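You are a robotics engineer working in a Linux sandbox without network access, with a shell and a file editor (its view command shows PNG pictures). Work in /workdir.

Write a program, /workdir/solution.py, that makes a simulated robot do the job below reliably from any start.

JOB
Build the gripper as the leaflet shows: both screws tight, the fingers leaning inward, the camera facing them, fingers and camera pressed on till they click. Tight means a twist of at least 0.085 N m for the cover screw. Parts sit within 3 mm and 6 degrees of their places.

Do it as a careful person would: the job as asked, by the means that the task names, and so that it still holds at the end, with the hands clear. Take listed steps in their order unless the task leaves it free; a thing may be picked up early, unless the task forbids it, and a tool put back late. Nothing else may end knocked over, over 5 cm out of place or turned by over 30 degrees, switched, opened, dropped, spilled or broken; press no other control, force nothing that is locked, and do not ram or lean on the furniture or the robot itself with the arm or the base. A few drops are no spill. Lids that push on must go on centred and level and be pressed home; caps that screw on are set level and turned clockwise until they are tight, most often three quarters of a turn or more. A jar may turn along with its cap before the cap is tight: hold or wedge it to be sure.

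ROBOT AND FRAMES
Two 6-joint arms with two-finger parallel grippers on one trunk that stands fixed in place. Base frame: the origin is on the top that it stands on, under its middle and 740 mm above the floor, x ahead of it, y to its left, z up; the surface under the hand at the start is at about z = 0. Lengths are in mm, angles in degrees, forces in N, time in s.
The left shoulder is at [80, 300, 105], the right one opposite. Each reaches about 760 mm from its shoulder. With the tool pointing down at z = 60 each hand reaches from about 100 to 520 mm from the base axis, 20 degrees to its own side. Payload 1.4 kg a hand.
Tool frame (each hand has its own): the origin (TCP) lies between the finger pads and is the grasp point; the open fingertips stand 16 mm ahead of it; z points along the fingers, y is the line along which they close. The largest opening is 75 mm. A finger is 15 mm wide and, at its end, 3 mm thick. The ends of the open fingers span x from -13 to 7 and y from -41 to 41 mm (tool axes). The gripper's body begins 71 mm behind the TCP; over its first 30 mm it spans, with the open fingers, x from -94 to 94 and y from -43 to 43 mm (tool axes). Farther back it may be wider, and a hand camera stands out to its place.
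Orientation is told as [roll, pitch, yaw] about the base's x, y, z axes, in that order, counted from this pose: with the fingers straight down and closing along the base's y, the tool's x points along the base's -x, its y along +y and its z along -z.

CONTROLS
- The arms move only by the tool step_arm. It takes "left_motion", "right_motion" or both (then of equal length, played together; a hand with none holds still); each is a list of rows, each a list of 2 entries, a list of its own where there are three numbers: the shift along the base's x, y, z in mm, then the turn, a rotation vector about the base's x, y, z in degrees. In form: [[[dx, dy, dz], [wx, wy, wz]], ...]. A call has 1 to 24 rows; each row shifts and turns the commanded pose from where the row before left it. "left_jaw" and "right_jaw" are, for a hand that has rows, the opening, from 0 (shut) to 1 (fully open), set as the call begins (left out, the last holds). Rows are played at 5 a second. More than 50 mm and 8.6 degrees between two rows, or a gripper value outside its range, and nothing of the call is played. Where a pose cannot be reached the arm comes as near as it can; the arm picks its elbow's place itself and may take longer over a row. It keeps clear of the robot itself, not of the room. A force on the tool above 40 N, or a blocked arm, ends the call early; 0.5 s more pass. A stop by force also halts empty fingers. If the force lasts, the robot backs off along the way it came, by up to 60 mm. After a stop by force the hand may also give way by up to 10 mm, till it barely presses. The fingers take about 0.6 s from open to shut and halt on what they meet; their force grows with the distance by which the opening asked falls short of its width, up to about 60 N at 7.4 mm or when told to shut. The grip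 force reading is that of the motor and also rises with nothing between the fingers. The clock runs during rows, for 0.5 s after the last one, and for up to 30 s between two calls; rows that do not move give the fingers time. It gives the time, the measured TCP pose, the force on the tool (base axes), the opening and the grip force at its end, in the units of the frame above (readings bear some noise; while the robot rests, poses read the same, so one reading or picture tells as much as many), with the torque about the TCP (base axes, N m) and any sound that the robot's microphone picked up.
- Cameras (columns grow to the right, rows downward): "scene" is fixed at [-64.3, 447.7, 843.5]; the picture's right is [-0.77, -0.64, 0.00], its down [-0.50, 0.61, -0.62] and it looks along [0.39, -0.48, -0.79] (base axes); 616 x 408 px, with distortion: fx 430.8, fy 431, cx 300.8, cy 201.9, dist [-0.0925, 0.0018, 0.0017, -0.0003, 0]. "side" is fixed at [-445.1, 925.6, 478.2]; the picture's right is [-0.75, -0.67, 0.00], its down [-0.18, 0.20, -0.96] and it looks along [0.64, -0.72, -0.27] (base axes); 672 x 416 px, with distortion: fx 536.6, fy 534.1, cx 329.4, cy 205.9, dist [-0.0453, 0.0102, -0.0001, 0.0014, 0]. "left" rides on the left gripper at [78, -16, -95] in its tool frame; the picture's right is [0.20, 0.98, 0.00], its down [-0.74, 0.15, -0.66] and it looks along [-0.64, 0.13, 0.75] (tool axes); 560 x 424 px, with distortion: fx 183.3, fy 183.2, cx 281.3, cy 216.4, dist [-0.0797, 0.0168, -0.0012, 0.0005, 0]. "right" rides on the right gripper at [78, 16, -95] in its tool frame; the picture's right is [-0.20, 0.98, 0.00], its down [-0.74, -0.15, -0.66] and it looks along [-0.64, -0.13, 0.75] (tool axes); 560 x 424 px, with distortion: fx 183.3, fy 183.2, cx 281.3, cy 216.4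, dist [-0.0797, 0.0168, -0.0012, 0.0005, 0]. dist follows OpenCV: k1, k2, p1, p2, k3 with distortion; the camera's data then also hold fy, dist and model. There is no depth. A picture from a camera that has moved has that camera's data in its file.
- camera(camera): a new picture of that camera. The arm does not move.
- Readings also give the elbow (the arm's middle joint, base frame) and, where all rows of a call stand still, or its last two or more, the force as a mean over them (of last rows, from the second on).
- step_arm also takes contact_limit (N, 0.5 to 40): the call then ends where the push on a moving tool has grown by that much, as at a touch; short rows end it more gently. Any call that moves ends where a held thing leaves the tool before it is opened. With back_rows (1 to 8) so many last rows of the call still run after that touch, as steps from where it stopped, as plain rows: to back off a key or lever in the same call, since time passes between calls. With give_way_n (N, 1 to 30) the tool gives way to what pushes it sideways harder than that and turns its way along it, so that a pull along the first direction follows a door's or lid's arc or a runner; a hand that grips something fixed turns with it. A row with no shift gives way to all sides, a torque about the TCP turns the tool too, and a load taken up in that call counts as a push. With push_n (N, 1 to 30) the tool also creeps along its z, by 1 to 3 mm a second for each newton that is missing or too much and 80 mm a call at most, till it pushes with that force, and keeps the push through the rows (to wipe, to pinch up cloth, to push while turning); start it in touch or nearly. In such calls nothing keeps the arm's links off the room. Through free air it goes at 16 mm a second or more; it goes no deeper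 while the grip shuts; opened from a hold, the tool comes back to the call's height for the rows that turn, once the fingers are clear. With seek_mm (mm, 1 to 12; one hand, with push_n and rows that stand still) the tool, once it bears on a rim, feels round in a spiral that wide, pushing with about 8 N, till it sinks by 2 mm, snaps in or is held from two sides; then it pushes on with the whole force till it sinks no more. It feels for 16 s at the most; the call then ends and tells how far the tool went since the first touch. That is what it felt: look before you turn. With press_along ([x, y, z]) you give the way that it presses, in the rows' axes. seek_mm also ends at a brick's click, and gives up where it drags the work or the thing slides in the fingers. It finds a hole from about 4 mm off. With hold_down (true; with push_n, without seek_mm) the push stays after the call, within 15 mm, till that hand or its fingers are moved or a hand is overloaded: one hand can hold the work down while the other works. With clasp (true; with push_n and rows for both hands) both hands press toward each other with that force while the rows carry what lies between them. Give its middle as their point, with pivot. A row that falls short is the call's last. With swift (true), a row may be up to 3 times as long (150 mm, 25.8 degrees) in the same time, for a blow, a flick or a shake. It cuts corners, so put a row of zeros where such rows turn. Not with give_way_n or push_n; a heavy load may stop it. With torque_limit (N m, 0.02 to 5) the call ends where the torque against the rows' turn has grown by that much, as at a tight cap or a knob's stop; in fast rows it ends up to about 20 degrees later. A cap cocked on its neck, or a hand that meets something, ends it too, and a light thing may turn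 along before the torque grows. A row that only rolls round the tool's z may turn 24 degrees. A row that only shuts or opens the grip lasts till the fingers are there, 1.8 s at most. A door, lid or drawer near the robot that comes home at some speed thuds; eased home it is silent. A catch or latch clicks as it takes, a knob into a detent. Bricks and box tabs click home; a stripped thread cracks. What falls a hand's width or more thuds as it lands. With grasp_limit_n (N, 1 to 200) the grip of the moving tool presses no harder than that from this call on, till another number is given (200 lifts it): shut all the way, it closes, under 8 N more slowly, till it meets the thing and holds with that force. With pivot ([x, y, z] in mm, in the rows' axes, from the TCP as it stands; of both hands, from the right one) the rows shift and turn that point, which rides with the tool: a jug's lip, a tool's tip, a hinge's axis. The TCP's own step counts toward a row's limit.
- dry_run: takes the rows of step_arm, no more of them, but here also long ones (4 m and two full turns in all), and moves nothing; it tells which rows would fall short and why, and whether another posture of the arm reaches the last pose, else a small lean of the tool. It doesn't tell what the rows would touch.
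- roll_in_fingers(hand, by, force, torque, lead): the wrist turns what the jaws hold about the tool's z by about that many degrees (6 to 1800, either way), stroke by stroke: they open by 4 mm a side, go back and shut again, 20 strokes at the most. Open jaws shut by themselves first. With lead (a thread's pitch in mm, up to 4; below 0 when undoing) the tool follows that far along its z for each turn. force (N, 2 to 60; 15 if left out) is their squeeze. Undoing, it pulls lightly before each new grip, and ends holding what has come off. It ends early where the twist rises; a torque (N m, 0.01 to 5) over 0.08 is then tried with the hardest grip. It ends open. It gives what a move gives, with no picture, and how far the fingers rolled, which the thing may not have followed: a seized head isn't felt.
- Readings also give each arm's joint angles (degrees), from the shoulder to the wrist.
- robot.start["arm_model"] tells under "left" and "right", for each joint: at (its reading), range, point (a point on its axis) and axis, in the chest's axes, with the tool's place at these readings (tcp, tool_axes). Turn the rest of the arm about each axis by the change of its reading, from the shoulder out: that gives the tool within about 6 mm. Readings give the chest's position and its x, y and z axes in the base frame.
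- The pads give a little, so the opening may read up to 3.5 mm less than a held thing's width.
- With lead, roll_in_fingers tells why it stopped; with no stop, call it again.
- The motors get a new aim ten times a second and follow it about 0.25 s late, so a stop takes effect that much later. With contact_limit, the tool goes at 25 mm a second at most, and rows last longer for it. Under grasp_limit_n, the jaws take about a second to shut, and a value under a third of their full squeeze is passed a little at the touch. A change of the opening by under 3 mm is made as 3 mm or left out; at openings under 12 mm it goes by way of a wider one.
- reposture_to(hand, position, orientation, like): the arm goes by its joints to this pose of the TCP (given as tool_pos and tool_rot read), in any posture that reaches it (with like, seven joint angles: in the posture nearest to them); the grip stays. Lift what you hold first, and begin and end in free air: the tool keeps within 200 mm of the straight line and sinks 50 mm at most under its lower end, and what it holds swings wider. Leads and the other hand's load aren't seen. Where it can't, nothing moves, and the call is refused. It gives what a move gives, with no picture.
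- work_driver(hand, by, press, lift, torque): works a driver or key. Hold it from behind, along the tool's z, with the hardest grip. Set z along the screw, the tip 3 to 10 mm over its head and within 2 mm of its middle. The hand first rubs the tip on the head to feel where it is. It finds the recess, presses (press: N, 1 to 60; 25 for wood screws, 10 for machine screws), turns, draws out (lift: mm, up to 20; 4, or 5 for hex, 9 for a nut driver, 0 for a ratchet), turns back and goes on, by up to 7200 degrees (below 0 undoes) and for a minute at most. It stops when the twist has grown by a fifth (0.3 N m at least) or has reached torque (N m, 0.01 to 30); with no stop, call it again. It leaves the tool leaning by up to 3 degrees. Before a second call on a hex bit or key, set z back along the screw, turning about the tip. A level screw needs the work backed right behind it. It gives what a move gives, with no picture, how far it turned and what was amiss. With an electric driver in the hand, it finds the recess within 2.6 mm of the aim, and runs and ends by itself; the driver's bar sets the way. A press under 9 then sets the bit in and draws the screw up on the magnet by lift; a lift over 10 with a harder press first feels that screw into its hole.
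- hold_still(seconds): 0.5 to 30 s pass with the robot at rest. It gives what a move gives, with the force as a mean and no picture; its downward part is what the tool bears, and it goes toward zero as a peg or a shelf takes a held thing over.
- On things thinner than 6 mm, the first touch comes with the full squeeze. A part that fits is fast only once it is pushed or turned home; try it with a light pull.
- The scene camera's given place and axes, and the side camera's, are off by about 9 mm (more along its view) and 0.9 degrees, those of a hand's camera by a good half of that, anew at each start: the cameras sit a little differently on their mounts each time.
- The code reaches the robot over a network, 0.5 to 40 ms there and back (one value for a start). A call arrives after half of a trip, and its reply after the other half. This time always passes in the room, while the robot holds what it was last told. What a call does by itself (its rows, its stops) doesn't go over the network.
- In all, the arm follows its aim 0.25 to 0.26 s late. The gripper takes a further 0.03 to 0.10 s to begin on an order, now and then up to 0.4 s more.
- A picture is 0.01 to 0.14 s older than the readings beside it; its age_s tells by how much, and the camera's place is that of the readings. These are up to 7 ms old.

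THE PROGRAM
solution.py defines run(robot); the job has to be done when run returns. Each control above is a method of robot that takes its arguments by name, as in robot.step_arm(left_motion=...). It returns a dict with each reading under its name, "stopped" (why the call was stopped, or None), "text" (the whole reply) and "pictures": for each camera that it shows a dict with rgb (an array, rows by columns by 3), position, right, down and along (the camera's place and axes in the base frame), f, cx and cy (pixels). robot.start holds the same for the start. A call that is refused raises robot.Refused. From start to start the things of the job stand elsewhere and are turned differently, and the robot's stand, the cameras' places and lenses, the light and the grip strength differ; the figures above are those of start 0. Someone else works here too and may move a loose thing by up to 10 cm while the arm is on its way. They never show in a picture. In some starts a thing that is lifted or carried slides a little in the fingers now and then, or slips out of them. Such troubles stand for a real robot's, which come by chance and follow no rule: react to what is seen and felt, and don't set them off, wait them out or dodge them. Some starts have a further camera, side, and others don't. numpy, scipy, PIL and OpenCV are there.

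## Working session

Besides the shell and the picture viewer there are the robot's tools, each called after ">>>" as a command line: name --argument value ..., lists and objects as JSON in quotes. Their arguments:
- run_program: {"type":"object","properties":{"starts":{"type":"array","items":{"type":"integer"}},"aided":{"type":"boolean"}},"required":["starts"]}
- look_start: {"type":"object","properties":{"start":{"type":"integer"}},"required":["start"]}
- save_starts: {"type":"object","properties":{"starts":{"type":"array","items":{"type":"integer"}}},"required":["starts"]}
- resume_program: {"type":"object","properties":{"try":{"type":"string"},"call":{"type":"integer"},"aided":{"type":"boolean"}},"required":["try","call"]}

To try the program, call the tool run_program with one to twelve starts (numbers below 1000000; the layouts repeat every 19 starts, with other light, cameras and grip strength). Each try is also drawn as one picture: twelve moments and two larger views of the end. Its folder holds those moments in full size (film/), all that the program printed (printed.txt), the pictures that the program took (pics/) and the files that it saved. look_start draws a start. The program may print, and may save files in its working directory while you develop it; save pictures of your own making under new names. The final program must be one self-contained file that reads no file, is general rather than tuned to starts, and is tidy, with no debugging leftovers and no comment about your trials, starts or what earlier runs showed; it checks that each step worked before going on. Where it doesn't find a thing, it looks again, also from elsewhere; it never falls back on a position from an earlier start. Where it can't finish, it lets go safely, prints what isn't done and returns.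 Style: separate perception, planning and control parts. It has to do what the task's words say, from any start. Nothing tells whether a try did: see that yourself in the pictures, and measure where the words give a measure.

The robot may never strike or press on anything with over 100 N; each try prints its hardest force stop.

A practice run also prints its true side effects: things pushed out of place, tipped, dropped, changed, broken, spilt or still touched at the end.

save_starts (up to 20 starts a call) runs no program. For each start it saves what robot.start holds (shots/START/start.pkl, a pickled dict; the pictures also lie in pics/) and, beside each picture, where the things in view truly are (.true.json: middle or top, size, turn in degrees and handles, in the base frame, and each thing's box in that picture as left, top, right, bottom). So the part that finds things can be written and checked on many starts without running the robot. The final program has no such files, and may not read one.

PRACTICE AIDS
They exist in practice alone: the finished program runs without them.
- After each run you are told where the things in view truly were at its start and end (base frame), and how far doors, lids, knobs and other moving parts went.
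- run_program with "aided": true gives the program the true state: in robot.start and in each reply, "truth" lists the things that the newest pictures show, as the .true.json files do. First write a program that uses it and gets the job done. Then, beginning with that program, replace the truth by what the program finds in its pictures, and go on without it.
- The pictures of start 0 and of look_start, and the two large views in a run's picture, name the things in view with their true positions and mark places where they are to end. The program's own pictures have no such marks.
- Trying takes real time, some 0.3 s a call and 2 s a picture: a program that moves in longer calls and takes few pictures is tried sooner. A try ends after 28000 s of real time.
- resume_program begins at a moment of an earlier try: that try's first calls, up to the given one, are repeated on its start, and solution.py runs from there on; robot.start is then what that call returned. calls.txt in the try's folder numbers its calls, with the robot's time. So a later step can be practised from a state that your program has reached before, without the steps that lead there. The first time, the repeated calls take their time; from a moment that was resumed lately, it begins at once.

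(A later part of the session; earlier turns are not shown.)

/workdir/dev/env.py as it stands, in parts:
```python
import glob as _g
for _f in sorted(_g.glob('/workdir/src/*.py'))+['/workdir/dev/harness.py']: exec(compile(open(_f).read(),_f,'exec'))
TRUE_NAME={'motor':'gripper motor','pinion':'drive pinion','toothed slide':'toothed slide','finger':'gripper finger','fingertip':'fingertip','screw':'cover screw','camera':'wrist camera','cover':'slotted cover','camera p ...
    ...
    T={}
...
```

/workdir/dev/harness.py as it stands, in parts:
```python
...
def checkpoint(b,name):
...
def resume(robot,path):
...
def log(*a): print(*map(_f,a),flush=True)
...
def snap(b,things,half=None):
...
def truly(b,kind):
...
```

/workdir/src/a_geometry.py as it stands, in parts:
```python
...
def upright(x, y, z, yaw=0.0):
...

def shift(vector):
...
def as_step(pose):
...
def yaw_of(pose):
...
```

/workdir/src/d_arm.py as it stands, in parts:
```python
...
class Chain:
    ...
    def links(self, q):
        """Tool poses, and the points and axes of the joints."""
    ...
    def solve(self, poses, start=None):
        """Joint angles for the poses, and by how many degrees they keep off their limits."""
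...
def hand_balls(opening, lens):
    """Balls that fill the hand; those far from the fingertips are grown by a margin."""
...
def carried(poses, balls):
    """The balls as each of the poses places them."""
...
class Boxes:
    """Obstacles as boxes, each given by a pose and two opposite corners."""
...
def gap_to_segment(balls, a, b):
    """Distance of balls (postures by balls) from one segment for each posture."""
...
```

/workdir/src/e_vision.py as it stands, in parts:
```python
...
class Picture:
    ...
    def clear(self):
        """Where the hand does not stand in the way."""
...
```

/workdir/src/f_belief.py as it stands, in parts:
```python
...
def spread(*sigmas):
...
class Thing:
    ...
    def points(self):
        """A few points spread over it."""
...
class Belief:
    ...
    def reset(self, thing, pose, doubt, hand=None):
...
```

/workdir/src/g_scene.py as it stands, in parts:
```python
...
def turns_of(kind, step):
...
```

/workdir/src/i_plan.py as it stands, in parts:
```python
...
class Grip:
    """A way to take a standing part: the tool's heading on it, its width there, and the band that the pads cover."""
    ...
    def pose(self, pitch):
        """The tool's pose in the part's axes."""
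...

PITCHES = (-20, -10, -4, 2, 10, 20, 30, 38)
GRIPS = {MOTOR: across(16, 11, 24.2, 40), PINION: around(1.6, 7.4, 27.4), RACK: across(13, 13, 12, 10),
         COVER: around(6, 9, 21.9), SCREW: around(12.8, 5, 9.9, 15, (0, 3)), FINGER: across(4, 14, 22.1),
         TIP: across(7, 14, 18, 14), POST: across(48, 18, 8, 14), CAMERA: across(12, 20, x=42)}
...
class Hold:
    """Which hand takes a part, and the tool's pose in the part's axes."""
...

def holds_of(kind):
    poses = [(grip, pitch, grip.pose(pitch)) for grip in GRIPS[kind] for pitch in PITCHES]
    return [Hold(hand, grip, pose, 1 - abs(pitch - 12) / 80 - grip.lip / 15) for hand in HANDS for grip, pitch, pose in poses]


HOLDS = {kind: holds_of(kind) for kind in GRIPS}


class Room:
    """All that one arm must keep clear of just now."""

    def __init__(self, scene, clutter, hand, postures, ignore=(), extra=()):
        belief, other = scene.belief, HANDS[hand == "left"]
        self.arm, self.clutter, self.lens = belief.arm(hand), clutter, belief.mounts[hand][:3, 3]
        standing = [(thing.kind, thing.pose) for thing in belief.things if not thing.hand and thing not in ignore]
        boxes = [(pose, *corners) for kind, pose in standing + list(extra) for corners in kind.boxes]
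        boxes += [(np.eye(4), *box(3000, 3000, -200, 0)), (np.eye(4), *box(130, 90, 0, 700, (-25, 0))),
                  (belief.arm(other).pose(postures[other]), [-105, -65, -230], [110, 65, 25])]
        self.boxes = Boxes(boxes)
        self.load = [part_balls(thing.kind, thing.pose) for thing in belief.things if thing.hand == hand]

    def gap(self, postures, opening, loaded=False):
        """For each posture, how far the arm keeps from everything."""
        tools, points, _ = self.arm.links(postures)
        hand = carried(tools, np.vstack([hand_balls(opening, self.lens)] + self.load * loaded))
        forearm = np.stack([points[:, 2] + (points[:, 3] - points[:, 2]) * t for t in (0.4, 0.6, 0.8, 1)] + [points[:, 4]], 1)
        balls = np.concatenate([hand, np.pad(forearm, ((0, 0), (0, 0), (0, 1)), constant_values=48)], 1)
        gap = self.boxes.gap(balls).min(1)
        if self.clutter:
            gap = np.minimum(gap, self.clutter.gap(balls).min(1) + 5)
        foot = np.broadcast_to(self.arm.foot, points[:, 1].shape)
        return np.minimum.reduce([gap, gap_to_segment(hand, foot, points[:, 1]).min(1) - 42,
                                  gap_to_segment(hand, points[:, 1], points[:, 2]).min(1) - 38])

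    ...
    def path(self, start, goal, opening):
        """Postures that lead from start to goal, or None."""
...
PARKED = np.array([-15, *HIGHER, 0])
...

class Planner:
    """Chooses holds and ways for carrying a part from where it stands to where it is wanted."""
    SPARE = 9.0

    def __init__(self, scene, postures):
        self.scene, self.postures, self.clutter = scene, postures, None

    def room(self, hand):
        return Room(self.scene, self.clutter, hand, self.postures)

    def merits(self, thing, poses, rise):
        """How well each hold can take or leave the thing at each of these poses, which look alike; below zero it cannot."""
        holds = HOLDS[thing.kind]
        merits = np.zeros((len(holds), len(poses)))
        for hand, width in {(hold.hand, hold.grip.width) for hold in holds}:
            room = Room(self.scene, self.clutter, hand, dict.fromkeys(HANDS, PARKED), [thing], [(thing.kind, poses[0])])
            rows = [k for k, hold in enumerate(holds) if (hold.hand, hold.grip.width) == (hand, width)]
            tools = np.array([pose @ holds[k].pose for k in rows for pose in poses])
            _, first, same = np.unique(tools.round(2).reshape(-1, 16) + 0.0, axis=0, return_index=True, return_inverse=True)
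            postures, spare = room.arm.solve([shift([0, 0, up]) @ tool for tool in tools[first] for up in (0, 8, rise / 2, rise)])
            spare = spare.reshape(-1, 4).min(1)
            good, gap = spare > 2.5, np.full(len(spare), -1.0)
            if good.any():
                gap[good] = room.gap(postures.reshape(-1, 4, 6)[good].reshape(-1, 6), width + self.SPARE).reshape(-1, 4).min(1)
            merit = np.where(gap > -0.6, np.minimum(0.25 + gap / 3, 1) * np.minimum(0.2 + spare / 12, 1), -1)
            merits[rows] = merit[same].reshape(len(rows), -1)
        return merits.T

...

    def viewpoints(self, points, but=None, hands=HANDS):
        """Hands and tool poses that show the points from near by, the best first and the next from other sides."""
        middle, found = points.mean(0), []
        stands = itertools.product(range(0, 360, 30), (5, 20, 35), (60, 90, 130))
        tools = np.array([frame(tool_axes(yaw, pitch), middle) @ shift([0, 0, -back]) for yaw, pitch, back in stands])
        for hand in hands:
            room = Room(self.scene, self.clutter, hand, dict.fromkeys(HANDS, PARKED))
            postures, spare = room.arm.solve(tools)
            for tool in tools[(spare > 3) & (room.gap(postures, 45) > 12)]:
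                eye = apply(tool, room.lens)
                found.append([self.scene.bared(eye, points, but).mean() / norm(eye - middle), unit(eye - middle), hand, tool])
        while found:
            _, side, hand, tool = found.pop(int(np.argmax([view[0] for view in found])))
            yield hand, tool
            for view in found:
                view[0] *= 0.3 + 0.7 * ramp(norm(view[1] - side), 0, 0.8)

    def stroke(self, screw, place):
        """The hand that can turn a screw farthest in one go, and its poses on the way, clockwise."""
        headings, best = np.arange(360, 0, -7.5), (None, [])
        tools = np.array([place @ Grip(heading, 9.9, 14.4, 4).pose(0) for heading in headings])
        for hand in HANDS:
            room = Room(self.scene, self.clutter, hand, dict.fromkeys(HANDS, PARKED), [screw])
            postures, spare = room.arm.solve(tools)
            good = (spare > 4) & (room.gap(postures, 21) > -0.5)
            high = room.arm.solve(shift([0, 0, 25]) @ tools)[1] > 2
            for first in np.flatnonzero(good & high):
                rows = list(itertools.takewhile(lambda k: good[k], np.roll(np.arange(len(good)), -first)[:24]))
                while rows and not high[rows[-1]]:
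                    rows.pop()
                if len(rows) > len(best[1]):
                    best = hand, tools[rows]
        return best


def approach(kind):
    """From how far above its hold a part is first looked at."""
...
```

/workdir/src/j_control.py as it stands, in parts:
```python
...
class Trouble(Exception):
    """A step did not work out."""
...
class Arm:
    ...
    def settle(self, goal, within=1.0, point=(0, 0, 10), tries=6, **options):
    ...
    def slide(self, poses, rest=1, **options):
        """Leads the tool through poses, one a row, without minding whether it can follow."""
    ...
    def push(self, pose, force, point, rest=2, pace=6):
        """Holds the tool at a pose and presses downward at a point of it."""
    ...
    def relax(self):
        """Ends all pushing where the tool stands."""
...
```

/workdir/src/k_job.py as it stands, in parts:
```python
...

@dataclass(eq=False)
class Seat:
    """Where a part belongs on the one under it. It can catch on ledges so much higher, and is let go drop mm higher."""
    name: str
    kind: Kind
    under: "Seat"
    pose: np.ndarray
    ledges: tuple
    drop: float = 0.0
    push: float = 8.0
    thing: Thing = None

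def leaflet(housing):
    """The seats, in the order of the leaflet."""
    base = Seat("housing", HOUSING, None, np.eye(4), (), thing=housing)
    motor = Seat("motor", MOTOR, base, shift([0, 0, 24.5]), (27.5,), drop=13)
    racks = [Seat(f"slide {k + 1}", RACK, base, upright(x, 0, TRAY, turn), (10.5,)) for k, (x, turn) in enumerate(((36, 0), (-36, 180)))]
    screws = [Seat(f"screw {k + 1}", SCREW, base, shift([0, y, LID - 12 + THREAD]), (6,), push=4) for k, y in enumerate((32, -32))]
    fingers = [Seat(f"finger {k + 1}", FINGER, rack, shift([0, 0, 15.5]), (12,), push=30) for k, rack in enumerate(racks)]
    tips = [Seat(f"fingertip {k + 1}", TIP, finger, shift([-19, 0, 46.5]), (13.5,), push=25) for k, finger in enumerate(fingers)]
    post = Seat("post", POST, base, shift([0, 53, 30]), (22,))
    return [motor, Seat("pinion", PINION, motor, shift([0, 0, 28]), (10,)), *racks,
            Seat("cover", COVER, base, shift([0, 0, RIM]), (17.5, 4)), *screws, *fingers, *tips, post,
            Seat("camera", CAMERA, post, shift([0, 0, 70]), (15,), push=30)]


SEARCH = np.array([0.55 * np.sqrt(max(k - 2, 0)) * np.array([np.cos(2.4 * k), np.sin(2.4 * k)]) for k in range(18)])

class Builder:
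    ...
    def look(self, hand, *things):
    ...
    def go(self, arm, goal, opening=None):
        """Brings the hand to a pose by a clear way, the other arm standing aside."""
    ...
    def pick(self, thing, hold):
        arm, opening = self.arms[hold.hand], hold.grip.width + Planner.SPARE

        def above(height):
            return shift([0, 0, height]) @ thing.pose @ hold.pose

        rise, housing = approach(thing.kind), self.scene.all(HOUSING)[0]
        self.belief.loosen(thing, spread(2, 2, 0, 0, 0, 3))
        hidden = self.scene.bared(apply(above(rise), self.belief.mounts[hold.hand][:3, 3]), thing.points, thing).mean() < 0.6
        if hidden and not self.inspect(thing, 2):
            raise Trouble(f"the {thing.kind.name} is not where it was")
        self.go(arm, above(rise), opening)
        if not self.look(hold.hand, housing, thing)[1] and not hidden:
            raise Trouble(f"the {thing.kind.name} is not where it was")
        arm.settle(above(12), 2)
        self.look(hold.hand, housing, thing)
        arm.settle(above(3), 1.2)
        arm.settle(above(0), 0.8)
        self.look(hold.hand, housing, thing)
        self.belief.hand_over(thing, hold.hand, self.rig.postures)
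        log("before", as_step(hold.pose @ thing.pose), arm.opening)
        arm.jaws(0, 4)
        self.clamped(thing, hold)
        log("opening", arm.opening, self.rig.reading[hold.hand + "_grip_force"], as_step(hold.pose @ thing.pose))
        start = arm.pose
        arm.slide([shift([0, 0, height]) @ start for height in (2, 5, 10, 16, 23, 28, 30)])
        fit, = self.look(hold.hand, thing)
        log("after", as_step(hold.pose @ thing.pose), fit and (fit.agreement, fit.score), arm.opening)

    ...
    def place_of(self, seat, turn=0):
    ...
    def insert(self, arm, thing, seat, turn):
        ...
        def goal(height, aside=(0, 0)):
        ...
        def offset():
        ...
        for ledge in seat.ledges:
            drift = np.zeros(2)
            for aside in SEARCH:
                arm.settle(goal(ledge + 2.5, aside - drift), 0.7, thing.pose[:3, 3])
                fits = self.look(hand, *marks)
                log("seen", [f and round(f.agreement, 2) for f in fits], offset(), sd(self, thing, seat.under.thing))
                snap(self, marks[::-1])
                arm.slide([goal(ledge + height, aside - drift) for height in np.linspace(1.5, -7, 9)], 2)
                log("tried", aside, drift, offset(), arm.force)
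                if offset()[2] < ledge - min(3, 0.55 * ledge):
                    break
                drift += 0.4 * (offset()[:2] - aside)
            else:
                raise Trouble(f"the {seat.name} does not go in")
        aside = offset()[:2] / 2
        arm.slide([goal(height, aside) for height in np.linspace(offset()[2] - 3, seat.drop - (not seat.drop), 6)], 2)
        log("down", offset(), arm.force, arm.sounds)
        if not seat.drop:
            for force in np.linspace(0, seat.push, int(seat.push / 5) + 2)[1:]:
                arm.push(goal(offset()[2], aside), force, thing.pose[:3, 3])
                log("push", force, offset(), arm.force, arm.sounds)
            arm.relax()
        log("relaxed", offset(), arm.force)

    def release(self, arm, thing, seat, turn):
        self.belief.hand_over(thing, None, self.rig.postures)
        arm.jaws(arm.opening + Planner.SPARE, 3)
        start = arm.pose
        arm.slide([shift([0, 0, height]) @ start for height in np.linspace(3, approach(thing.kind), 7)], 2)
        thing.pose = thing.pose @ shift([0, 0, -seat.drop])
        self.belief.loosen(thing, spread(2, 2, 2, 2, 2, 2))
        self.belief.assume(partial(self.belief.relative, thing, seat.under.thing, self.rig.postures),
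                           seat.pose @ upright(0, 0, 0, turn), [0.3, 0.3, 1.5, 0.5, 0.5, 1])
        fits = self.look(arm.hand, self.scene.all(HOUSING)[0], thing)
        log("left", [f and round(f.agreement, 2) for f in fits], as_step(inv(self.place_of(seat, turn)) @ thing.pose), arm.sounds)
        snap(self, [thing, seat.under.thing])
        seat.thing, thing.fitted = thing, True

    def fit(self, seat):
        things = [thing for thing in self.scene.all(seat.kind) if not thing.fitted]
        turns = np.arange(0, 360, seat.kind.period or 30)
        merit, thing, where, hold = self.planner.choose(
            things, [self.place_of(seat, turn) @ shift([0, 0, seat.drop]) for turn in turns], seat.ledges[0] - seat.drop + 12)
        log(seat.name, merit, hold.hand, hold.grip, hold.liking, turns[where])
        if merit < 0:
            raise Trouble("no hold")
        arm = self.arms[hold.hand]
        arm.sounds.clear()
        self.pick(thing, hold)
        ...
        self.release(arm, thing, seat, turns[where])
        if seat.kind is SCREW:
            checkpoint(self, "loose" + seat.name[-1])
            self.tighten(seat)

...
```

View /workdir/runs/025_start0/ov1.png

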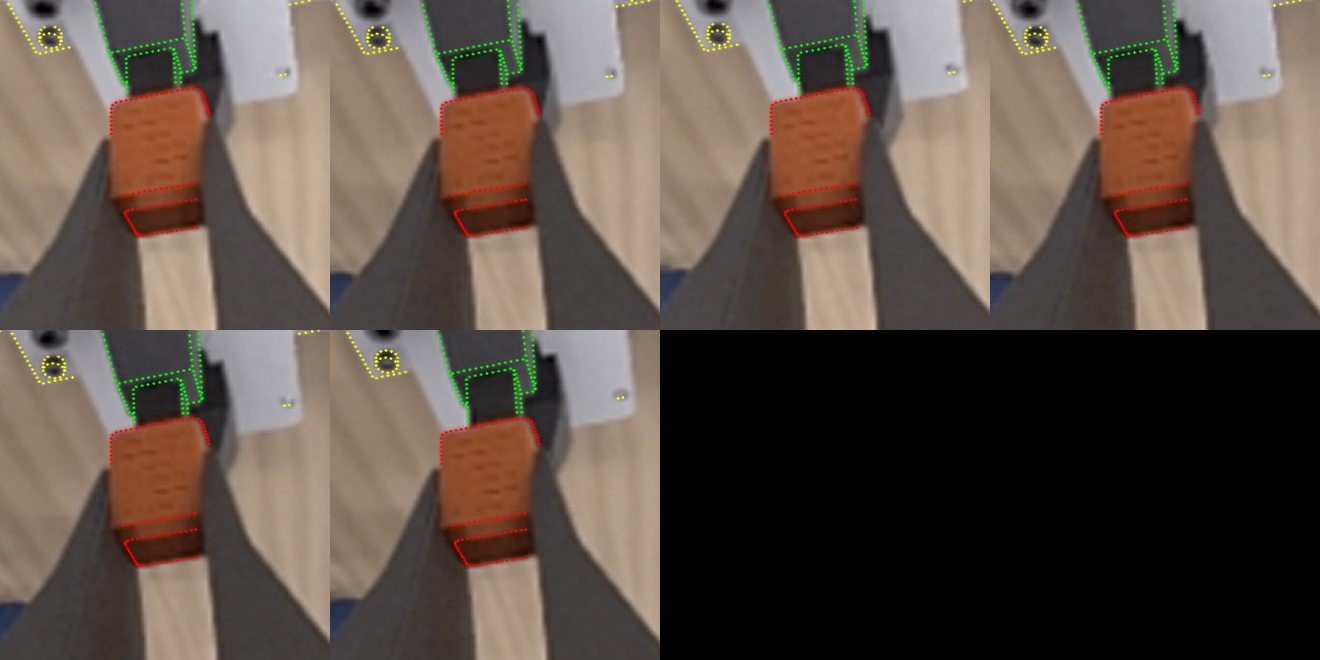

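```bash
cd /workdir; python3 - <<'E'
p='src/k_job.py'; s=open(p).read()
s=s.replace('''                log("tried", aside, drift, offset(), arm.force)
''','''                log("tried", aside, drift, offset(), arm.force)
                if seat.kind is TIP:
                    for force in (6, 10, 14, 18, 22):
                        arm.push(goal(offset()[2], aside), force, thing.pose[:3, 3])
                        log("push", force, offset(), arm.force)
                    arm.relax()
                    log("relaxed", offset(), arm.force)
''')
s=s.replace("for k in range(18)])","for k in range(4)])")
open(p,'w').write(s)
E
```

```text
(no output)
```

>>> resume_program --try "024_start0" --call 510 --aided true

```text
start 0: the program crashed; ended at 1109 s after 114 calls; force stops 0; side effects: none; picture: runs/026_start0/film.png
truly, at the start (base frame, mm): gripper motor middle [380.0, 358.0, 19.0], turned -7.0 degrees; drive pinion middle [140.0, 89.0, 5.0], turned -9.0 degrees; toothed slide middle [242.0, 30.0, 14.0], turned -165.0 degrees; toothed slide middle [410.0, 124.0, 14.0], turned -12.0 degrees; slotted cover middle [281.0, 237.0, 8.0], turned 162.0 degrees; fingertip middle [450.0, 7.0, 12.0], turned -83.0 degrees; fingertip middle [496.0, -232.0, 12.0], turned 116.0 degrees; camera post middle [389.0, -215.0, 47.0], turned -98.0 degrees; cover screw middle [368.0, -25.0, 17.0], turned -172.0 degrees; cover screw middle [327.0, -348.0, 9.0], turned 89.0 degrees; gripper finger middle [407.0, 221.0, 30.0], turned 158.0 degrees; gripper finger middle [252.0, -217.0, 30.0], turned 128.0 degrees; wrist camera middle [122.0, -187.0, 17.0], turned -36.0 degrees; t-handle hex key middle [382.0, -260.0, 57.0], turned -98.0 degrees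; tool holder middle [391.0, -200.0, 13.0], turned -98.0 degrees; parts bin middle [605.0, 370.0, 63.0], turned -90.0 degrees
truly, at the end (base frame, mm): toothed slide middle [322.0, 7.0, 66.0], turned -90.0 degrees; toothed slide middle [337.0, 33.0, 66.0], turned 90.0 degrees; slotted cover middle [330.0, 20.0, 71.0], turned -90.0 degrees; fingertip middle [329.0, 37.0, 125.0], turned -90.0 degrees; fingertip middle [330.0, 3.0, 125.0], turned -90.0 degrees; camera post middle [383.0, 20.0, 75.0], turned -90.0 degrees; cover screw middle [298.0, 20.0, 64.0], turned 93.0 degrees; cover screw middle [362.0, 20.0, 64.0], turned 83.0 degrees; gripper finger middle [329.0, 49.0, 98.0], turned 90.0 degrees; gripper finger middle [330.0, -9.0, 98.0], turned -90.0 degrees; wrist camera middle [122.0, -187.0, 17.0], turned -36.0 degrees; leaflet middle [619.0, 20.0, 133.0], turned -90.0 degrees; tool holder middle [391.0, -200.0, 13.0], turned -98.0 degrees; t-handle hex key middle [382.0, -260.0, 57.0], turned -98.0 degrees; parts bin middle [605.0, 370.0, 63.0], turned -90.0 degrees; parts bin middle [605.0, 530.0, 63.0], turned -88.0 degrees
 -0.10] [0.76 -1.01 2.40]
push 6 [0.26 0.44 7.69 0.13 0.06 -0.16] [-0.39 -0.10 1.86]
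push 10 [0.93 0.68 0.28 0.67 -0.46 -0.18] [-0.13 -0.50 5.12]
push 14 [1.31 0.66 -3.35 0.39 -0.35 -0.18] [0.88 -1.68 14.10]
push 18 [1.29 1.52 -4.26 0.30 -0.25 -0.24] [-0.40 -0.48 18.13]
push 22 [2.55 2.77 -5.72 0.48 -0.36 -0.11] [-0.55 -0.72 21.34]
relaxed [0.31 0.62 -1.39 -0.41 0.58 -0.24] [0.20 -1.10 1.80]
down [0.34 1.33 -1.21 0.12 0.05 -0.16] [-0.18 0.16 -0.38] ()
push 4.17 [0.44 1.13 -2.01 0.12 0.05 -0.06] [-0.04 -0.36 4.46] ()
push 8.33 [0.36 1.62 -2.71 0.12 0.05 -0.06] [0.46 -0.81 8.87] ()
push 12.50 [0.87 1.88 -3.41 0.03 0.05 -0.13] [-1.01 0.53 11.15] ()
push 16.67 [1.12 2.46 -4.08 0.21 -0.05 -0.20] [0.28 -0.41 16.38] ()
push 20.83 [1.92 3.04 -4.87 0.20 -0.26 -0.11] [0.01 -0.90 20.62] ()
push 25.00 [3.60 4.06 -6.96 0.75 -0.67 -0.02] [-0.25 -0.30 23.67] ()
relaxed [0.08 1.34 -1.78 -0.32 0.47 -0.18] [0.10 -0.60 2.40]
left (0.90,0.91) [0.02 0.11 -1.29 -0.02 0.02 -0.13] ()
truth (([-17.60 -0.96 114.00 0.11],{'tilt': 0}),([16.40 0.10 114.00 0.11],{'tilt': 0}))
== fingertip2: call 591, t=1055.7
post 0.90 right Grip(yaw=180, width=8, low=48, bite=18, flat=True, lip=0.0) 0.90 0
before [-0.09 -0.77 0.34 -0.12 0.02 0.06] 17.50
opening 6.80 59.60 [-0.09 -0.12 0.34 -0.12 0.02 0.06]
after [-0.09 -0.12 0.34 -0.12 0.02 0.06] None 6.80
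seen (0.83,0.89) [-0.19 -1.31 33.45 -0.12 0.32 0.01]
seen (0.84,0.93) [-0.27 -0.40 24.02 -0.03 0.23 0.07] [0.51 0.22 0.42 0.17 0.45 0.21]
tried [0.00 0.00] [0.00 0.00] [0.11 -0.38 18.56 0.34 0.34 0.03] [1.16 1.00 0.66]
down [-0.27 -0.49 2.75 0.07 0.14 0.13] [2.13 1.93 4.02] ()
push 4.00 [0.05 -0.58 2.24 -0.02 0.03 0.07] [-1.33 -1.02 1.86] ()
push 8.00 [0.26 -0.87 1.33 -0.02 -0.07 0.06] [-0.23 -0.30 7.12] ()
relaxed [-0.37 -0.80 2.94 -0.03 0.13 0.17] [0.20 0.70 0.10]
left (0.82,0.87) [-0.02 -0.04 1.20 0.05 -0.02 0.11] ()
truth (([-0.71 53.08 32.00 0.12],{'tilt': 0}))
== post: call 624, t=1109.1
camera -0.60 left Grip(yaw=90, width=42, low=12, bite=20, flat=True, lip=0.0) 0.60 0
Traceback (most recent call last):
  File "solution.py", line 6, in run
    b.fit(seat); truly(b,seat.kind); checkpoint(b,seat.name.replace(' ',''))
    ~~~~~^^^^^^
  File "/workdir/src/k_job.py", line 208, in fit
    raise Trouble("no hold")
env.Trouble: no hold
```

```bash
cd /workdir; head -14 runs/026_start0/printed.txt | cut -c1-170; grep -n '!' runs/026_start0/printed.txt; grep -n "tried\|truth" runs/026_start0/printed.txt | cut -c1-150
cat > dev/d1.py <<'E'
from env import *
b=resume(type('R',(),dict(start=None,Refused=None)),'/workdir/runs/026_start0/ck_post.pkl')
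t=b.scene.all(CAMERA)[0]; seat=b.seats[-1]; P=b.planner
log(t.pose[:3,3],yaw_of(t.pose),b.place_of(seat)[:3,3])
print(P.merits(t,[t.pose],34).reshape(-1,8)); print(P.merits(t,[b.place_of(seat)],27).reshape(-1,8))
for hand in HANDS:
  room=Room(b.scene,b.planner.clutter,hand,dict.fromkeys(HANDS,PARKED),[t])
  for yaw in(0,90,180,-90):
    out=[]
    for pitch in (0,10,20,30,38,45):
        T=b.place_of(seat)@Grip(yaw,42,12,20).pose(pitch)
        q,r=room.arm.solve([T,shift([0,0,27])@T]); out+=[f'{r.min():4.0f}/{room.gap(q,51 if yaw%180 else 41).min():4.0f}']
    log(hand,yaw,*out)
E
cd dev; python3 d1.py
```

```text
fingertip 1 0.90 right Grip(yaw=180, width=18, low=7, bite=14, flat=True, lip=0.0) 0.90 0
before [0.19 0.19 -0.72 0.11 -0.01 0.23] 27.40
opening 16.30 59.80 [0.19 0.03 -0.72 0.11 -0.01 0.23]
after [-0.66 0.00 -0.21 0.11 0.05 0.24] (0.84,0.91) 16.30
seen (0.93,0.83,0.90) [5.02 -2.18 24.40 -0.31 -0.04 -0.22]
seen (0.92,0.84,0.92) [0.21 -0.25 15.73 -0.11 -0.25 -0.17] [0.81 0.26 0.73 0.37 0.68 0.42]
tried [0.00 0.00] [0.00 0.00] [-1.00 1.49 11.73 0.80 0.67 0.08] [0.97 0.94 2.05]
push 6 [-0.83 0.54 10.56 0.25 0.05 0.29] [-1.25 -0.69 3.45]
push 10 [-0.17 0.29 3.72 -0.30 -0.56 0.19] [0.89 1.21 5.55]
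push 14 [0.27 0.93 -3.17 -0.39 -0.66 0.33] [0.95 1.09 12.24]
push 18 [0.12 0.85 -3.84 0.07 -0.35 0.26] [0.25 0.14 18.24]
push 22 [0.60 -0.87 -5.26 -0.01 -0.55 0.29] [0.18 -0.05 20.84]
relaxed [-1.04 0.16 -1.51 0.16 0.25 0.23] [0.50 0.20 0.70]
down [-0.79 1.13 -1.21 0.07 0.15 0.06] [0.81 0.76 1.18] ()
7:tried [0.00 0.00] [0.00 0.00] [-1.00 1.49 11.73 0.80 0.67 0.08] [0.97 0.94 2.05]
23:truth (([12.18 120.10 0.00 7.11],{'tilt': 0}),([16.41 0.10 114.00 0.11],{'tilt': 0}))
31:tried [0.00 0.00] [0.00 0.00] [-0.05 -0.72 10.39 -0.50 0.68 -0.10] [0.76 -1.01 2.40]
47:truth (([-17.60 -0.96 114.00 0.11],{'tilt': 0}),([16.40 0.10 114.00 0.11],{'tilt': 0}))
55:tried [0.00 0.00] [0.00 0.00] [0.11 -0.38 18.56 0.34 0.34 0.03] [1.16 1.00 0.66]
61:truth (([-0.71 53.08 32.00 0.12],{'tilt': 0}))
[123.32 -183.56 -0.00] -35.76 [382.82 19.33 101.24]
[[-1. -1. -1. -1. -1. -1. -1. -1.]
 [-1. -1. -1. -1. -1.  1.  1.  1.]
 [ 1. -1. -1. -1. -1. -1. -1. -1.]
 [-1. -1. -1. -1. -1. -1. -1. -1.]]
[[-1.   -1.   -1.   -1.   -1.    1.    1.    1.  ]
 [-1.   -1.   -1.   -1.   -1.   -1.   -1.   -1.  ]
 [-1.   -1.   -1.   -1.   -1.    0.51  1.    1.  ]
 [-1.   -1.   -1.   -1.   -1.   -1.   -1.   -1.  ]]
left 0  -99/  15   -1/  16   12/  15   23/  14   31/  13   39/  12
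left 90  -99/  18    0/  18   14/  18   27/  18   36/  18   45/  17
left 180   -8/  15  -99/  13  -99/  50  -99/  26  -99/  15  -99/  30
left -90  -99/  11  -99/   8  -99/  22  -99/ -11  -99/  12  -99/  11
right 0  -99/  14  -99/  27  -99/  16  -99/  21  -99/  21  -99/  19
right 90  -99/  10  -99/  18    4/  18   19/  18   30/  18   39/  17
right 180  -99/   8  -99/  16    3/  15   18/  14   29/  13   38/  12
right -90  -99/  13  -99/  25  -99/  15  -99/  19  -99/  19  -99/  18
```

```bash
cd /workdir; python3 - <<'E'
p='src/i_plan.py'; s=open(p).read()
a=s.index('def holds_of('); b=s.index('HOLDS = ')
s=s[:a]+'''def holds_of(kind):
    """The holds in which the open hand keeps clear of the part itself."""
    part, holds = Boxes([(np.eye(4), *corners) for corners in kind.boxes]), []
    for grip, pitch in itertools.product(GRIPS[kind], PITCHES):
        pose = grip.pose(pitch)
        if part.gap(carried(pose[None], hand_balls(grip.width + SPARE, np.array([78, 0, -95])))).min() > 0.5:
            holds += [Hold(hand, grip, pose, 1 - abs(pitch - 12) / 80 - grip.lip / 15) for hand in HANDS]
    return holds


'''+s[b:]
s=s.replace("PITCHES = (","SPARE = 9.0\nPITCHES = (").replace('''    SPARE = 9.0

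    def __init__(self, scene, postures):''','''
    def __init__(self, scene, postures):''')
s=s.replace("def __init__(self, scene, clutter, hand, postures, ignore=(), extra=()):","def __init__(self, scene, clutter, hand, postures, ignore=()):")
s=s.replace('''        standing = [(thing.kind, thing.pose) for thing in belief.things if not thing.hand and thing not in ignore]
        boxes = [(pose, *corners) for kind, pose in standing + list(extra) for corners in kind.boxes]
''','''        standing = [thing for thing in belief.things if not thing.hand and thing not in ignore]
        boxes = [(thing.pose, *corners) for thing in standing for corners in thing.kind.boxes]
''')
a=s.index('    def merits('); b=s.index('    def viewpoints(')
s=s[:a]+'''    def free_room(self, hand, ignore=()):
        """The room that the arm has once the other stands aside."""
        return Room(self.scene, self.clutter, hand, dict.fromkeys(HANDS, PARKED), ignore)

    def merits(self, thing, poses, rise, wanted=None):
        """How well each hold can take or leave the thing at each of the poses; below zero it cannot."""
        holds = HOLDS[thing.kind]
        merits, groups = np.full((len(holds), len(poses)), -1.0), {}
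        for k, hold in enumerate(holds):
            if wanted is None or wanted[k]:
                groups.setdefault((hold.hand, hold.grip.width), []).append(k)
        for (hand, width), rows in groups.items():
            room = self.free_room(hand, [thing])
            tools = np.array([pose @ holds[k].pose for k in rows for pose in poses])
            _, first, same = np.unique(tools.round(2).reshape(-1, 16) + 0.0, axis=0, return_index=True, return_inverse=True)
            merit, tools = np.ones(len(first)), tools[first]
            for up in (rise, 0, 8, rise / 2):
                alive = np.flatnonzero(merit > 0)
                postures, spare = room.arm.solve(shift([0, 0, up]) @ tools[alive])
                good, gap = spare > 2.5, np.full(len(spare), -1.0)
                if good.any():
                    gap[good] = room.gap(postures[good], width + SPARE)
                worth = np.where(gap > -0.6, np.minimum(0.25 + gap / 3, 1) * np.minimum(0.2 + spare / 12, 1), -1)
                merit[alive] = np.minimum(merit[alive], worth)
            merits[rows] = merit[same].reshape(len(rows), -1)
        return merits.T * [hold.liking for hold in holds]

    def spots(self, thing):
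        """Free places on the table to set a thing down, those that both hands reach well first."""
        places = np.array(list(itertools.product(range(150, 480, 40), range(-360, 361, 40), [30])), float)
        balls = np.c_[places, np.full(len(places), thing.kind.shape.radius)]
        gap = np.minimum(self.scene.boxes(thing).gap(balls), self.clutter.gap(balls))
        cost = norm(places[:, :2] - [260, 0], axis=1) + 0.3 * norm(places - thing.pose[:3, 3], axis=1) - 3 * np.minimum(gap, 60)
        return [places[k, :2] for k in np.argsort(cost) if gap[k] > 15]

    def choose(self, things, places, rise):
        """The best way to bring one of the things toward one of the places: straight there, or to a spot for a new hold."""
        kind = things[0].kind
        taking = np.array([self.merits(thing, [thing.pose], approach(kind))[0] for thing in things])
        leaving = self.merits(things[0], places, rise)
        merits = np.minimum(taking[:, None], leaving)
        which, where, how = np.unravel_index(merits.argmax(), merits.shape)
        best = Move(merits.max(), things[which], HOLDS[kind][how], where)
        leaving = leaving.max(0)
        for thing, take in zip(things, taking):
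            for spot in self.spots(thing)[::2][:12]:
                if best.merit >= 0.33 * min(take.max(), leaving.max()):
                    break
                poses = [upright(*spot, 0, yaw) @ shift(-kind.shape.middle * [1, 1, 0]) for yaw in turns_of(kind, 30, 360)]
                there = self.merits(thing, poses, approach(kind), (take > 0) | (leaving > 0))
                merits = 0.4 * np.minimum(np.minimum(take, there), np.minimum(there, leaving).max(1, keepdims=True))
                where, how = np.unravel_index(merits.argmax(), merits.shape)
                if merits.max() > best.merit:
                    best = Move(merits.max(), thing, HOLDS[kind][how], spot=poses[where])
        return best

'''+s[b:]
s=s.replace('''class Planner:''','''@dataclass
class Move:
    """A thing is taken in a hold, to the wanted place of that number or else to a spot on the table."""
    merit: float
    thing: Thing
    hold: Hold
    place: int = None
    spot: np.ndarray = None


class Planner:''')
s=s.replace("room = Room(self.scene, self.clutter, hand, dict.fromkeys(HANDS, PARKED))\n","room = self.free_room(hand)\n")
s=s.replace("room = Room(self.scene, self.clutter, hand, dict.fromkeys(HANDS, PARKED), [screw])\n","room = self.free_room(hand, [screw])\n")
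s=s.replace("for yaw in turns_of(kind, 30, 360)]","for yaw in range(0, 360, 30)]")
open(p,'w').write(s)

p='src/k_job.py'; s=open(p).read()
s=s.replace("Planner.SPARE","SPARE")
s=s.replace("for k in range(4)])","for k in range(18)])")
a=s.index('    def fit(self'); b=s.index('        if seat.kind is SCREW:\n            checkpoint')
s=s[:a]+'''    def set_down(self, arm, thing, spot):
        def goal(height):
            return shift([0, 0, height]) @ spot @ inv(thing.pose)

        self.go(arm, goal(25))
        self.look(arm.hand, self.scene.all(HOUSING)[0], thing)
        arm.settle(goal(4), 2, thing.pose[:3, 3])
        arm.slide([goal(height) for height in np.linspace(3, -4, 8)], 2)
        log("set down", as_step(inv(spot) @ arm.pose @ thing.pose), arm.force)
        arm.relax()
        self.let_go(arm, thing)
        self.belief.reset(thing, upright(*thing.pose[:2, 3], 0, yaw_of(thing.pose)), spread(1.5, 1.5, 0.1, 0.1, 0.1, 2))
        log(self.look(arm.hand, thing)[0] is not None)
        snap(self, [thing])

    def fit(self, seat):
        turns = np.arange(0, 360, seat.kind.period or 30)
        while True:
            things = [thing for thing in self.scene.all(seat.kind) if not thing.fitted]
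            places = [self.place_of(seat, turn) @ shift([0, 0, seat.drop]) for turn in turns]
            move = self.planner.choose(things, places, seat.ledges[0] - seat.drop + 12)
            log(seat.name, move.merit, move.hold.hand, move.hold.grip, move.hold.liking, move.place, move.spot is not None and as_step(move.spot))
            if move.merit < 0:
                raise Trouble("no hold")
            arm, thing = self.arms[move.hold.hand], move.thing
            arm.sounds.clear()
            self.pick(thing, move.hold)
            if move.spot is None:
                break
            self.set_down(arm, thing, move.spot)
            checkpoint(self, "staged")
        self.insert(arm, thing, seat, turns[move.place])
        self.release(arm, thing, seat, turns[move.place])
'''+s[b:]
s=s.replace('''    def release(self, arm, thing, seat, turn):
        self.belief''','''    def let_go(self, arm, thing):
        self.belief''')
s=s.replace('''        thing.pose = thing.pose @ shift([0, 0, -seat.drop])
''','''
    def release(self, arm, thing, seat, turn):
        self.let_go(arm, thing)
        thing.pose = thing.pose @ shift([0, 0, -seat.drop])
''')
s=s.replace("shift([-19, 0, 46.5]), (13.5,)","shift([-19, 0, 46]), (12,)").replace("shift([0, 53, 30]), (22,)","shift([0, 53, 32.2]), (20,)")
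open(p,'w').write(s)
E
cat > solution.py <<'E'
import sys; sys.path.insert(0,'/workdir/dev')
from env import *
def run(robot):
    b=resume(robot,'/workdir/runs/026_start0/ck_post.pkl')
    for seat in b.seats[12:]:
        b.fit(seat); truly(b,seat.kind); checkpoint(b,seat.name.replace(' ',''))
E
cat > dev/d1.py <<'E'
from env import *
print({k.name:len(v) for k,v in HOLDS.items()})
b=resume(type('R',(),dict(start=None,Refused=None)),'/workdir/runs/026_start0/ck_post.pkl')
t=b.scene.all(CAMERA)[0]; seat=b.seats[-1]; t0=time.time()
m=b.planner.choose([t],[b.place_of(seat)],27); log(m.merit,m.hold,m.spot,time.time()-t0)
E
cd dev; python3 d1.py
```

```text
{'motor': 64, 'pinion': 192, 'toothed slide': 64, 'cover': 192, 'screw': 768, 'finger': 32, 'fingertip': 64, 'camera post': 64, 'camera': 32}
0.31 Hold(hand='left', grip=Grip(yaw=-90, width=42, low=12, bite=20, flat=True, lip=0.0), pose=array([[-0.  ,  1.  ,  0.  , -0.  ],
       [ 0.94,  0.  , -0.34,  3.49],
       [-0.34,  0.  , -0.94, 28.82],
       [ 0.  ,  0.  ,  0.  ,  1.  ]]), liking=0.9) [[1.00 0.00 0.00 190.00] [0.00 1.00 0.00 -36.00] [0.00 0.00 1.00 0.00] [0.00 0.00 0.00 1.00]] 0.24
```

>>> resume_program --try "026_start0" --call 624 --aided true

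```text
start 0: the program crashed; ended at 1123 s after 7 calls; force stops 0; side effects: none; picture: runs/027_start0/film.png
truly, at the start (base frame, mm): gripper motor middle [380.0, 358.0, 19.0], turned -7.0 degrees; drive pinion middle [140.0, 89.0, 5.0], turned -9.0 degrees; toothed slide middle [242.0, 30.0, 14.0], turned -165.0 degrees; toothed slide middle [410.0, 124.0, 14.0], turned -12.0 degrees; slotted cover middle [281.0, 237.0, 8.0], turned 162.0 degrees; fingertip middle [450.0, 7.0, 12.0], turned -83.0 degrees; fingertip middle [496.0, -232.0, 12.0], turned 116.0 degrees; camera post middle [389.0, -215.0, 47.0], turned -98.0 degrees; cover screw middle [368.0, -25.0, 17.0], turned -172.0 degrees; cover screw middle [327.0, -348.0, 9.0], turned 89.0 degrees; gripper finger middle [407.0, 221.0, 30.0], turned 158.0 degrees; gripper finger middle [252.0, -217.0, 30.0], turned 128.0 degrees; wrist camera middle [122.0, -187.0, 17.0], turned -36.0 degrees; t-handle hex key middle [382.0, -260.0, 57.0], turned -98.0 degrees; tool holder middle [391.0, -200.0, 13.0], turned -98.0 degrees; parts bin middle [605.0, 370.0, 63.0], turned -90.0 degrees
truly, at the end (base frame, mm): slotted cover middle [330.0, 20.0, 71.0], turned -90.0 degrees; fingertip middle [329.0, 37.0, 125.0], turned -90.0 degrees; fingertip middle [330.0, 3.0, 125.0], turned -90.0 degrees; camera post middle [383.0, 20.0, 75.0], turned -90.0 degrees; gripper finger middle [329.0, 49.0, 98.0], turned 90.0 degrees; gripper finger middle [330.0, -9.0, 98.0], turned -90.0 degrees; wrist camera middle [122.0, -187.0, 17.0], turned -36.0 degrees; t-handle hex key middle [382.0, -260.0, 57.0], turned -98.0 degrees; tool holder middle [391.0, -200.0, 13.0], turned -98.0 degrees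; filament spool middle [615.0, -450.0, 31.0], turned -71.0 degrees
camera 0.31 left Grip(yaw=-90, width=42, low=12, bite=20, flat=True, lip=0.0) 0.90 None [190.00 -36.00 0.00 0.00 0.00 0.00]
  ! 631 {'left hand out of reach, approached as far as the arm can': 'row 1 (row 1: the arm would meet the other arm; short by 5.0 mm and 0.0 degrees)'}
Traceback (most recent call last):
  File "solution.py", line 6, in run
    b.fit(seat); truly(b,seat.kind); checkpoint(b,seat.name.replace(' ',''))
    ~~~~~^^^^^^
  File "/workdir/src/k_job.py", line 230, in fit
    self.pick(thing, move.hold)
    ~~~~~~~~~^^^^^^^^^^^^^^^^^^
  File "/workdir/src/k_job.py", line 119, in pick
    arm.settle(above(3), 1.2)
    ~~~~~~~~~~^^^^^^^^^^^^^^^
  File "/workdir/src/j_control.py", line 157, in settle
    raise Trouble(f"the {self.hand} hand met something")
env.Trouble: the left hand met something
```

```bash
cd /workdir; cat > dev/d1.py <<'E'
from env import *
b=resume(type('R',(),dict(start=None,Refused=None)),'/workdir/runs/026_start0/ck_post.pkl')
t=b.scene.all(CAMERA)[0]
room=b.planner.free_room('left',[t]); o=b.belief.arm('right'); _,pts,_=o.links(PARKED); log(pts[0], o.foot)
for pitch in (20,30,38):
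  for up in (3,12):
    T=shift([0,0,up])@t.pose@Grip(-90,42,12,20).pose(pitch)
    hand=carried(T[None],hand_balls(51,room.lens))
    log(pitch,up,[gap_to_segment(hand,a,c).min() for a,c in((o.foot[None],pts[:,1]),(pts[:,1],pts[:,2]),(pts[:,2],pts[:,3]))])
E
cd dev; python3 d1.py; python3 -c "
import cv2
a=cv2.imread('/workdir/runs/027_start0/film.png'); print(a.shape); cv2.imwrite('/tmp/a.png',a[-430:])"
```

```text
[[58.64 -300.45 61.73] [77.18 -305.53 103.01] [42.42 -297.86 364.64] [279.04 -360.87 425.22] [327.32 -373.34 357.72] [294.53 -364.78 317.09]] [60.00 -299.90 0.00]
20 3 (55.87,54.19,182.21)
20 12 (58.81,54.78,175.91)
30 3 (74.55,71.57,204.88)
30 12 (77.73,72.15,197.52)
38 3 (89.51,86.11,216.64)
38 12 (92.62,86.68,209.57)
(1000, 1280, 3)
```

View /tmp/a.png

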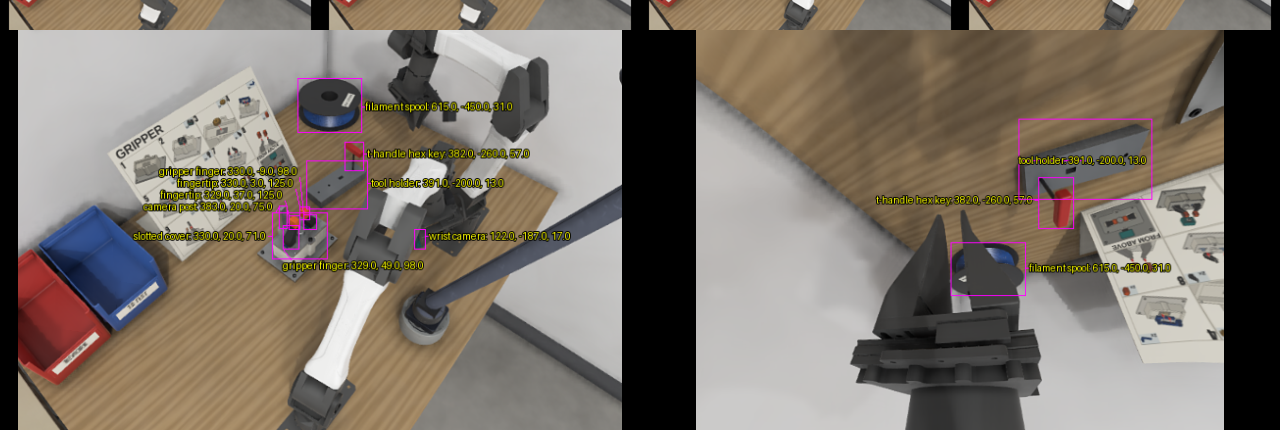

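```bash
cd /workdir; python3 - <<'E'
p='src/i_plan.py'; s=open(p).read()
s=s.replace('''        self.boxes = Boxes(boxes)
''','''        self.boxes = Boxes(boxes)
        self.other = [belief.arm(other).foot, *belief.arm(other).links(postures[other])[1][0, 1:4]]
''')
s=s.replace('''        return np.minimum.reduce([gap, gap_to_segment(hand, foot, points[:, 1]).min(1) - 42,
                                  gap_to_segment(hand, points[:, 1], points[:, 2]).min(1) - 38])''','''        links = [(hand, foot, points[:, 1], 52), (hand, points[:, 1], points[:, 2], 42)]
        links += [(balls, a[None], b[None], 62) for a, b in zip(self.other, self.other[1:])]
        return np.minimum.reduce([gap] + [gap_to_segment(*link).min(1) - radius for *link, radius in links])''')
open(p,'w').write(s)
E
```

```text
(no output)
```

>>> resume_program --try "026_start0" --call 624 --aided true

```text
start 0: the program ran to its end; ended at 1194 s after 53 calls; force stops 0; side effects: none; picture: runs/028_start0/film.png
truly, at the start (base frame, mm): gripper motor middle [380.0, 358.0, 19.0], turned -7.0 degrees; drive pinion middle [140.0, 89.0, 5.0], turned -9.0 degrees; toothed slide middle [242.0, 30.0, 14.0], turned -165.0 degrees; toothed slide middle [410.0, 124.0, 14.0], turned -12.0 degrees; slotted cover middle [281.0, 237.0, 8.0], turned 162.0 degrees; fingertip middle [450.0, 7.0, 12.0], turned -83.0 degrees; fingertip middle [496.0, -232.0, 12.0], turned 116.0 degrees; camera post middle [389.0, -215.0, 47.0], turned -98.0 degrees; cover screw middle [368.0, -25.0, 17.0], turned -172.0 degrees; cover screw middle [327.0, -348.0, 9.0], turned 89.0 degrees; gripper finger middle [407.0, 221.0, 30.0], turned 158.0 degrees; gripper finger middle [252.0, -217.0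, 30.0], turned 128.0 degrees; wrist camera middle [122.0, -187.0, 17.0], turned -36.0 degrees; t-handle hex key middle [382.0, -260.0, 57.0], turned -98.0 degrees; tool holder middle [391.0, -200.0, 13.0], turned -98.0 degrees; parts bin middle [605.0, 370.0, 63.0], turned -90.0 degrees
truly, at the end (base frame, mm): toothed slide middle [322.0, 7.0, 66.0], turned -90.0 degrees; slotted cover middle [330.0, 20.0, 71.0], turned -90.0 degrees; fingertip middle [329.0, 37.0, 125.0], turned -90.0 degrees; fingertip middle [330.0, 3.0, 125.0], turned -90.0 degrees; camera post middle [383.0, 20.0, 75.0], turned -89.0 degrees; cover screw middle [298.0, 20.0, 64.0], turned 93.0 degrees; cover screw middle [362.0, 20.0, 64.0], turned 83.0 degrees; gripper finger middle [329.0, 49.0, 98.0], turned 90.0 degrees; gripper finger middle [330.0, -9.0, 98.0], turned -90.0 degrees; wrist camera middle [379.0, 20.0, 124.0], turned -89.0 degrees; leaflet middle [619.0, 20.0, 133.0], turned -90.0 degrees; tool holder middle [391.0, -200.0, 13.0], turned -98.0 degrees; t-handle hex key middle [382.0, -260.0, 57.0], turned -98.0 degrees; parts bin middle [605.0, 370.0, 63.0], turned -90.0 degrees; parts bin middle [605.0, 530.0, 63.0], turned -88.0 degrees
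camera 0.31 left Grip(yaw=-90, width=42, low=12, bite=20, flat=True, lip=0.0) 0.78 None [190.00 -36.00 0.00 0.00 0.00 0.00]
before [0.29 -0.18 -0.54 -0.10 0.04 -0.04] 51.30
opening 41.00 60.10 [-0.02 -0.18 -0.54 -0.10 0.04 -0.04]
after [-0.13 -0.51 -0.49 -0.23 0.05 -0.01] (0.88,0.80) 41.00
set down [0.34 -1.76 -0.72 -0.55 -0.14 -0.06] [-0.13 0.73 3.26]
True
== staged: call 647, t=1141.6
camera 0.78 right Grip(yaw=90, width=42, low=12, bite=20, flat=True, lip=0.0) 0.78 0 False
before [0.48 -0.74 0.09 -0.12 0.00 -0.14] 50.90
opening 41.00 59.90 [-0.00 -0.74 0.09 -0.12 0.00 -0.14]
after [0.03 -0.74 0.09 -0.10 0.00 -0.14] (0.73,0.81) 41.00
seen (None,0.80,0.74) [0.25 -2.51 26.97 -0.01 -0.12 -0.05]
seen (None,0.92,0.73) [-0.82 -0.98 16.51 -0.26 -0.14 -0.04] [0.28 0.70 0.57 0.44 0.35 0.61]
tried [0.00 0.00] [0.00 0.00] [0.55 -0.42 7.99 0.04 0.05 0.06] [1.29 1.30 0.55]
down [-1.00 1.89 7.41 1.01 0.94 0.07] [-0.25 0.16 3.28] ()
push 4.29 [0.01 -0.00 6.81 0.23 0.14 0.11] [-0.15 0.01 2.71] ()
push 8.57 [-0.74 -0.85 5.96 -0.07 0.04 0.26] [-0.59 -0.91 6.65] ()
push 12.86 [-0.02 -1.03 4.45 -0.27 0.03 0.26] [-0.78 -0.74 11.19] ()
push 17.14 [0.23 -1.96 3.34 -0.37 -0.06 0.31] [-0.77 -1.11 15.93] ()
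  ! 671 {'heard': 'snap'}
push 21.43 [1.32 -2.89 1.62 -0.66 -0.42 0.41] [-0.43 -0.23 20.03] ()
push 25.71 [1.89 -4.67 -3.13 -1.14 -0.88 0.56] [0.16 0.03 24.72] ()
push 30.00 [2.31 -4.84 -5.92 -1.14 -0.88 0.56] [-0.59 -0.71 28.86] ()
relaxed [-0.25 -0.60 5.78 0.81 0.58 0.57] [-2.00 -0.90 2.60]
left (None,0.75) [-0.10 0.20 5.96 -0.13 -0.25 0.46] ()
truth (([-0.78 53.12 107.00 1.12],{'tilt': 0}))
== camera: call 677, t=1193.6
```

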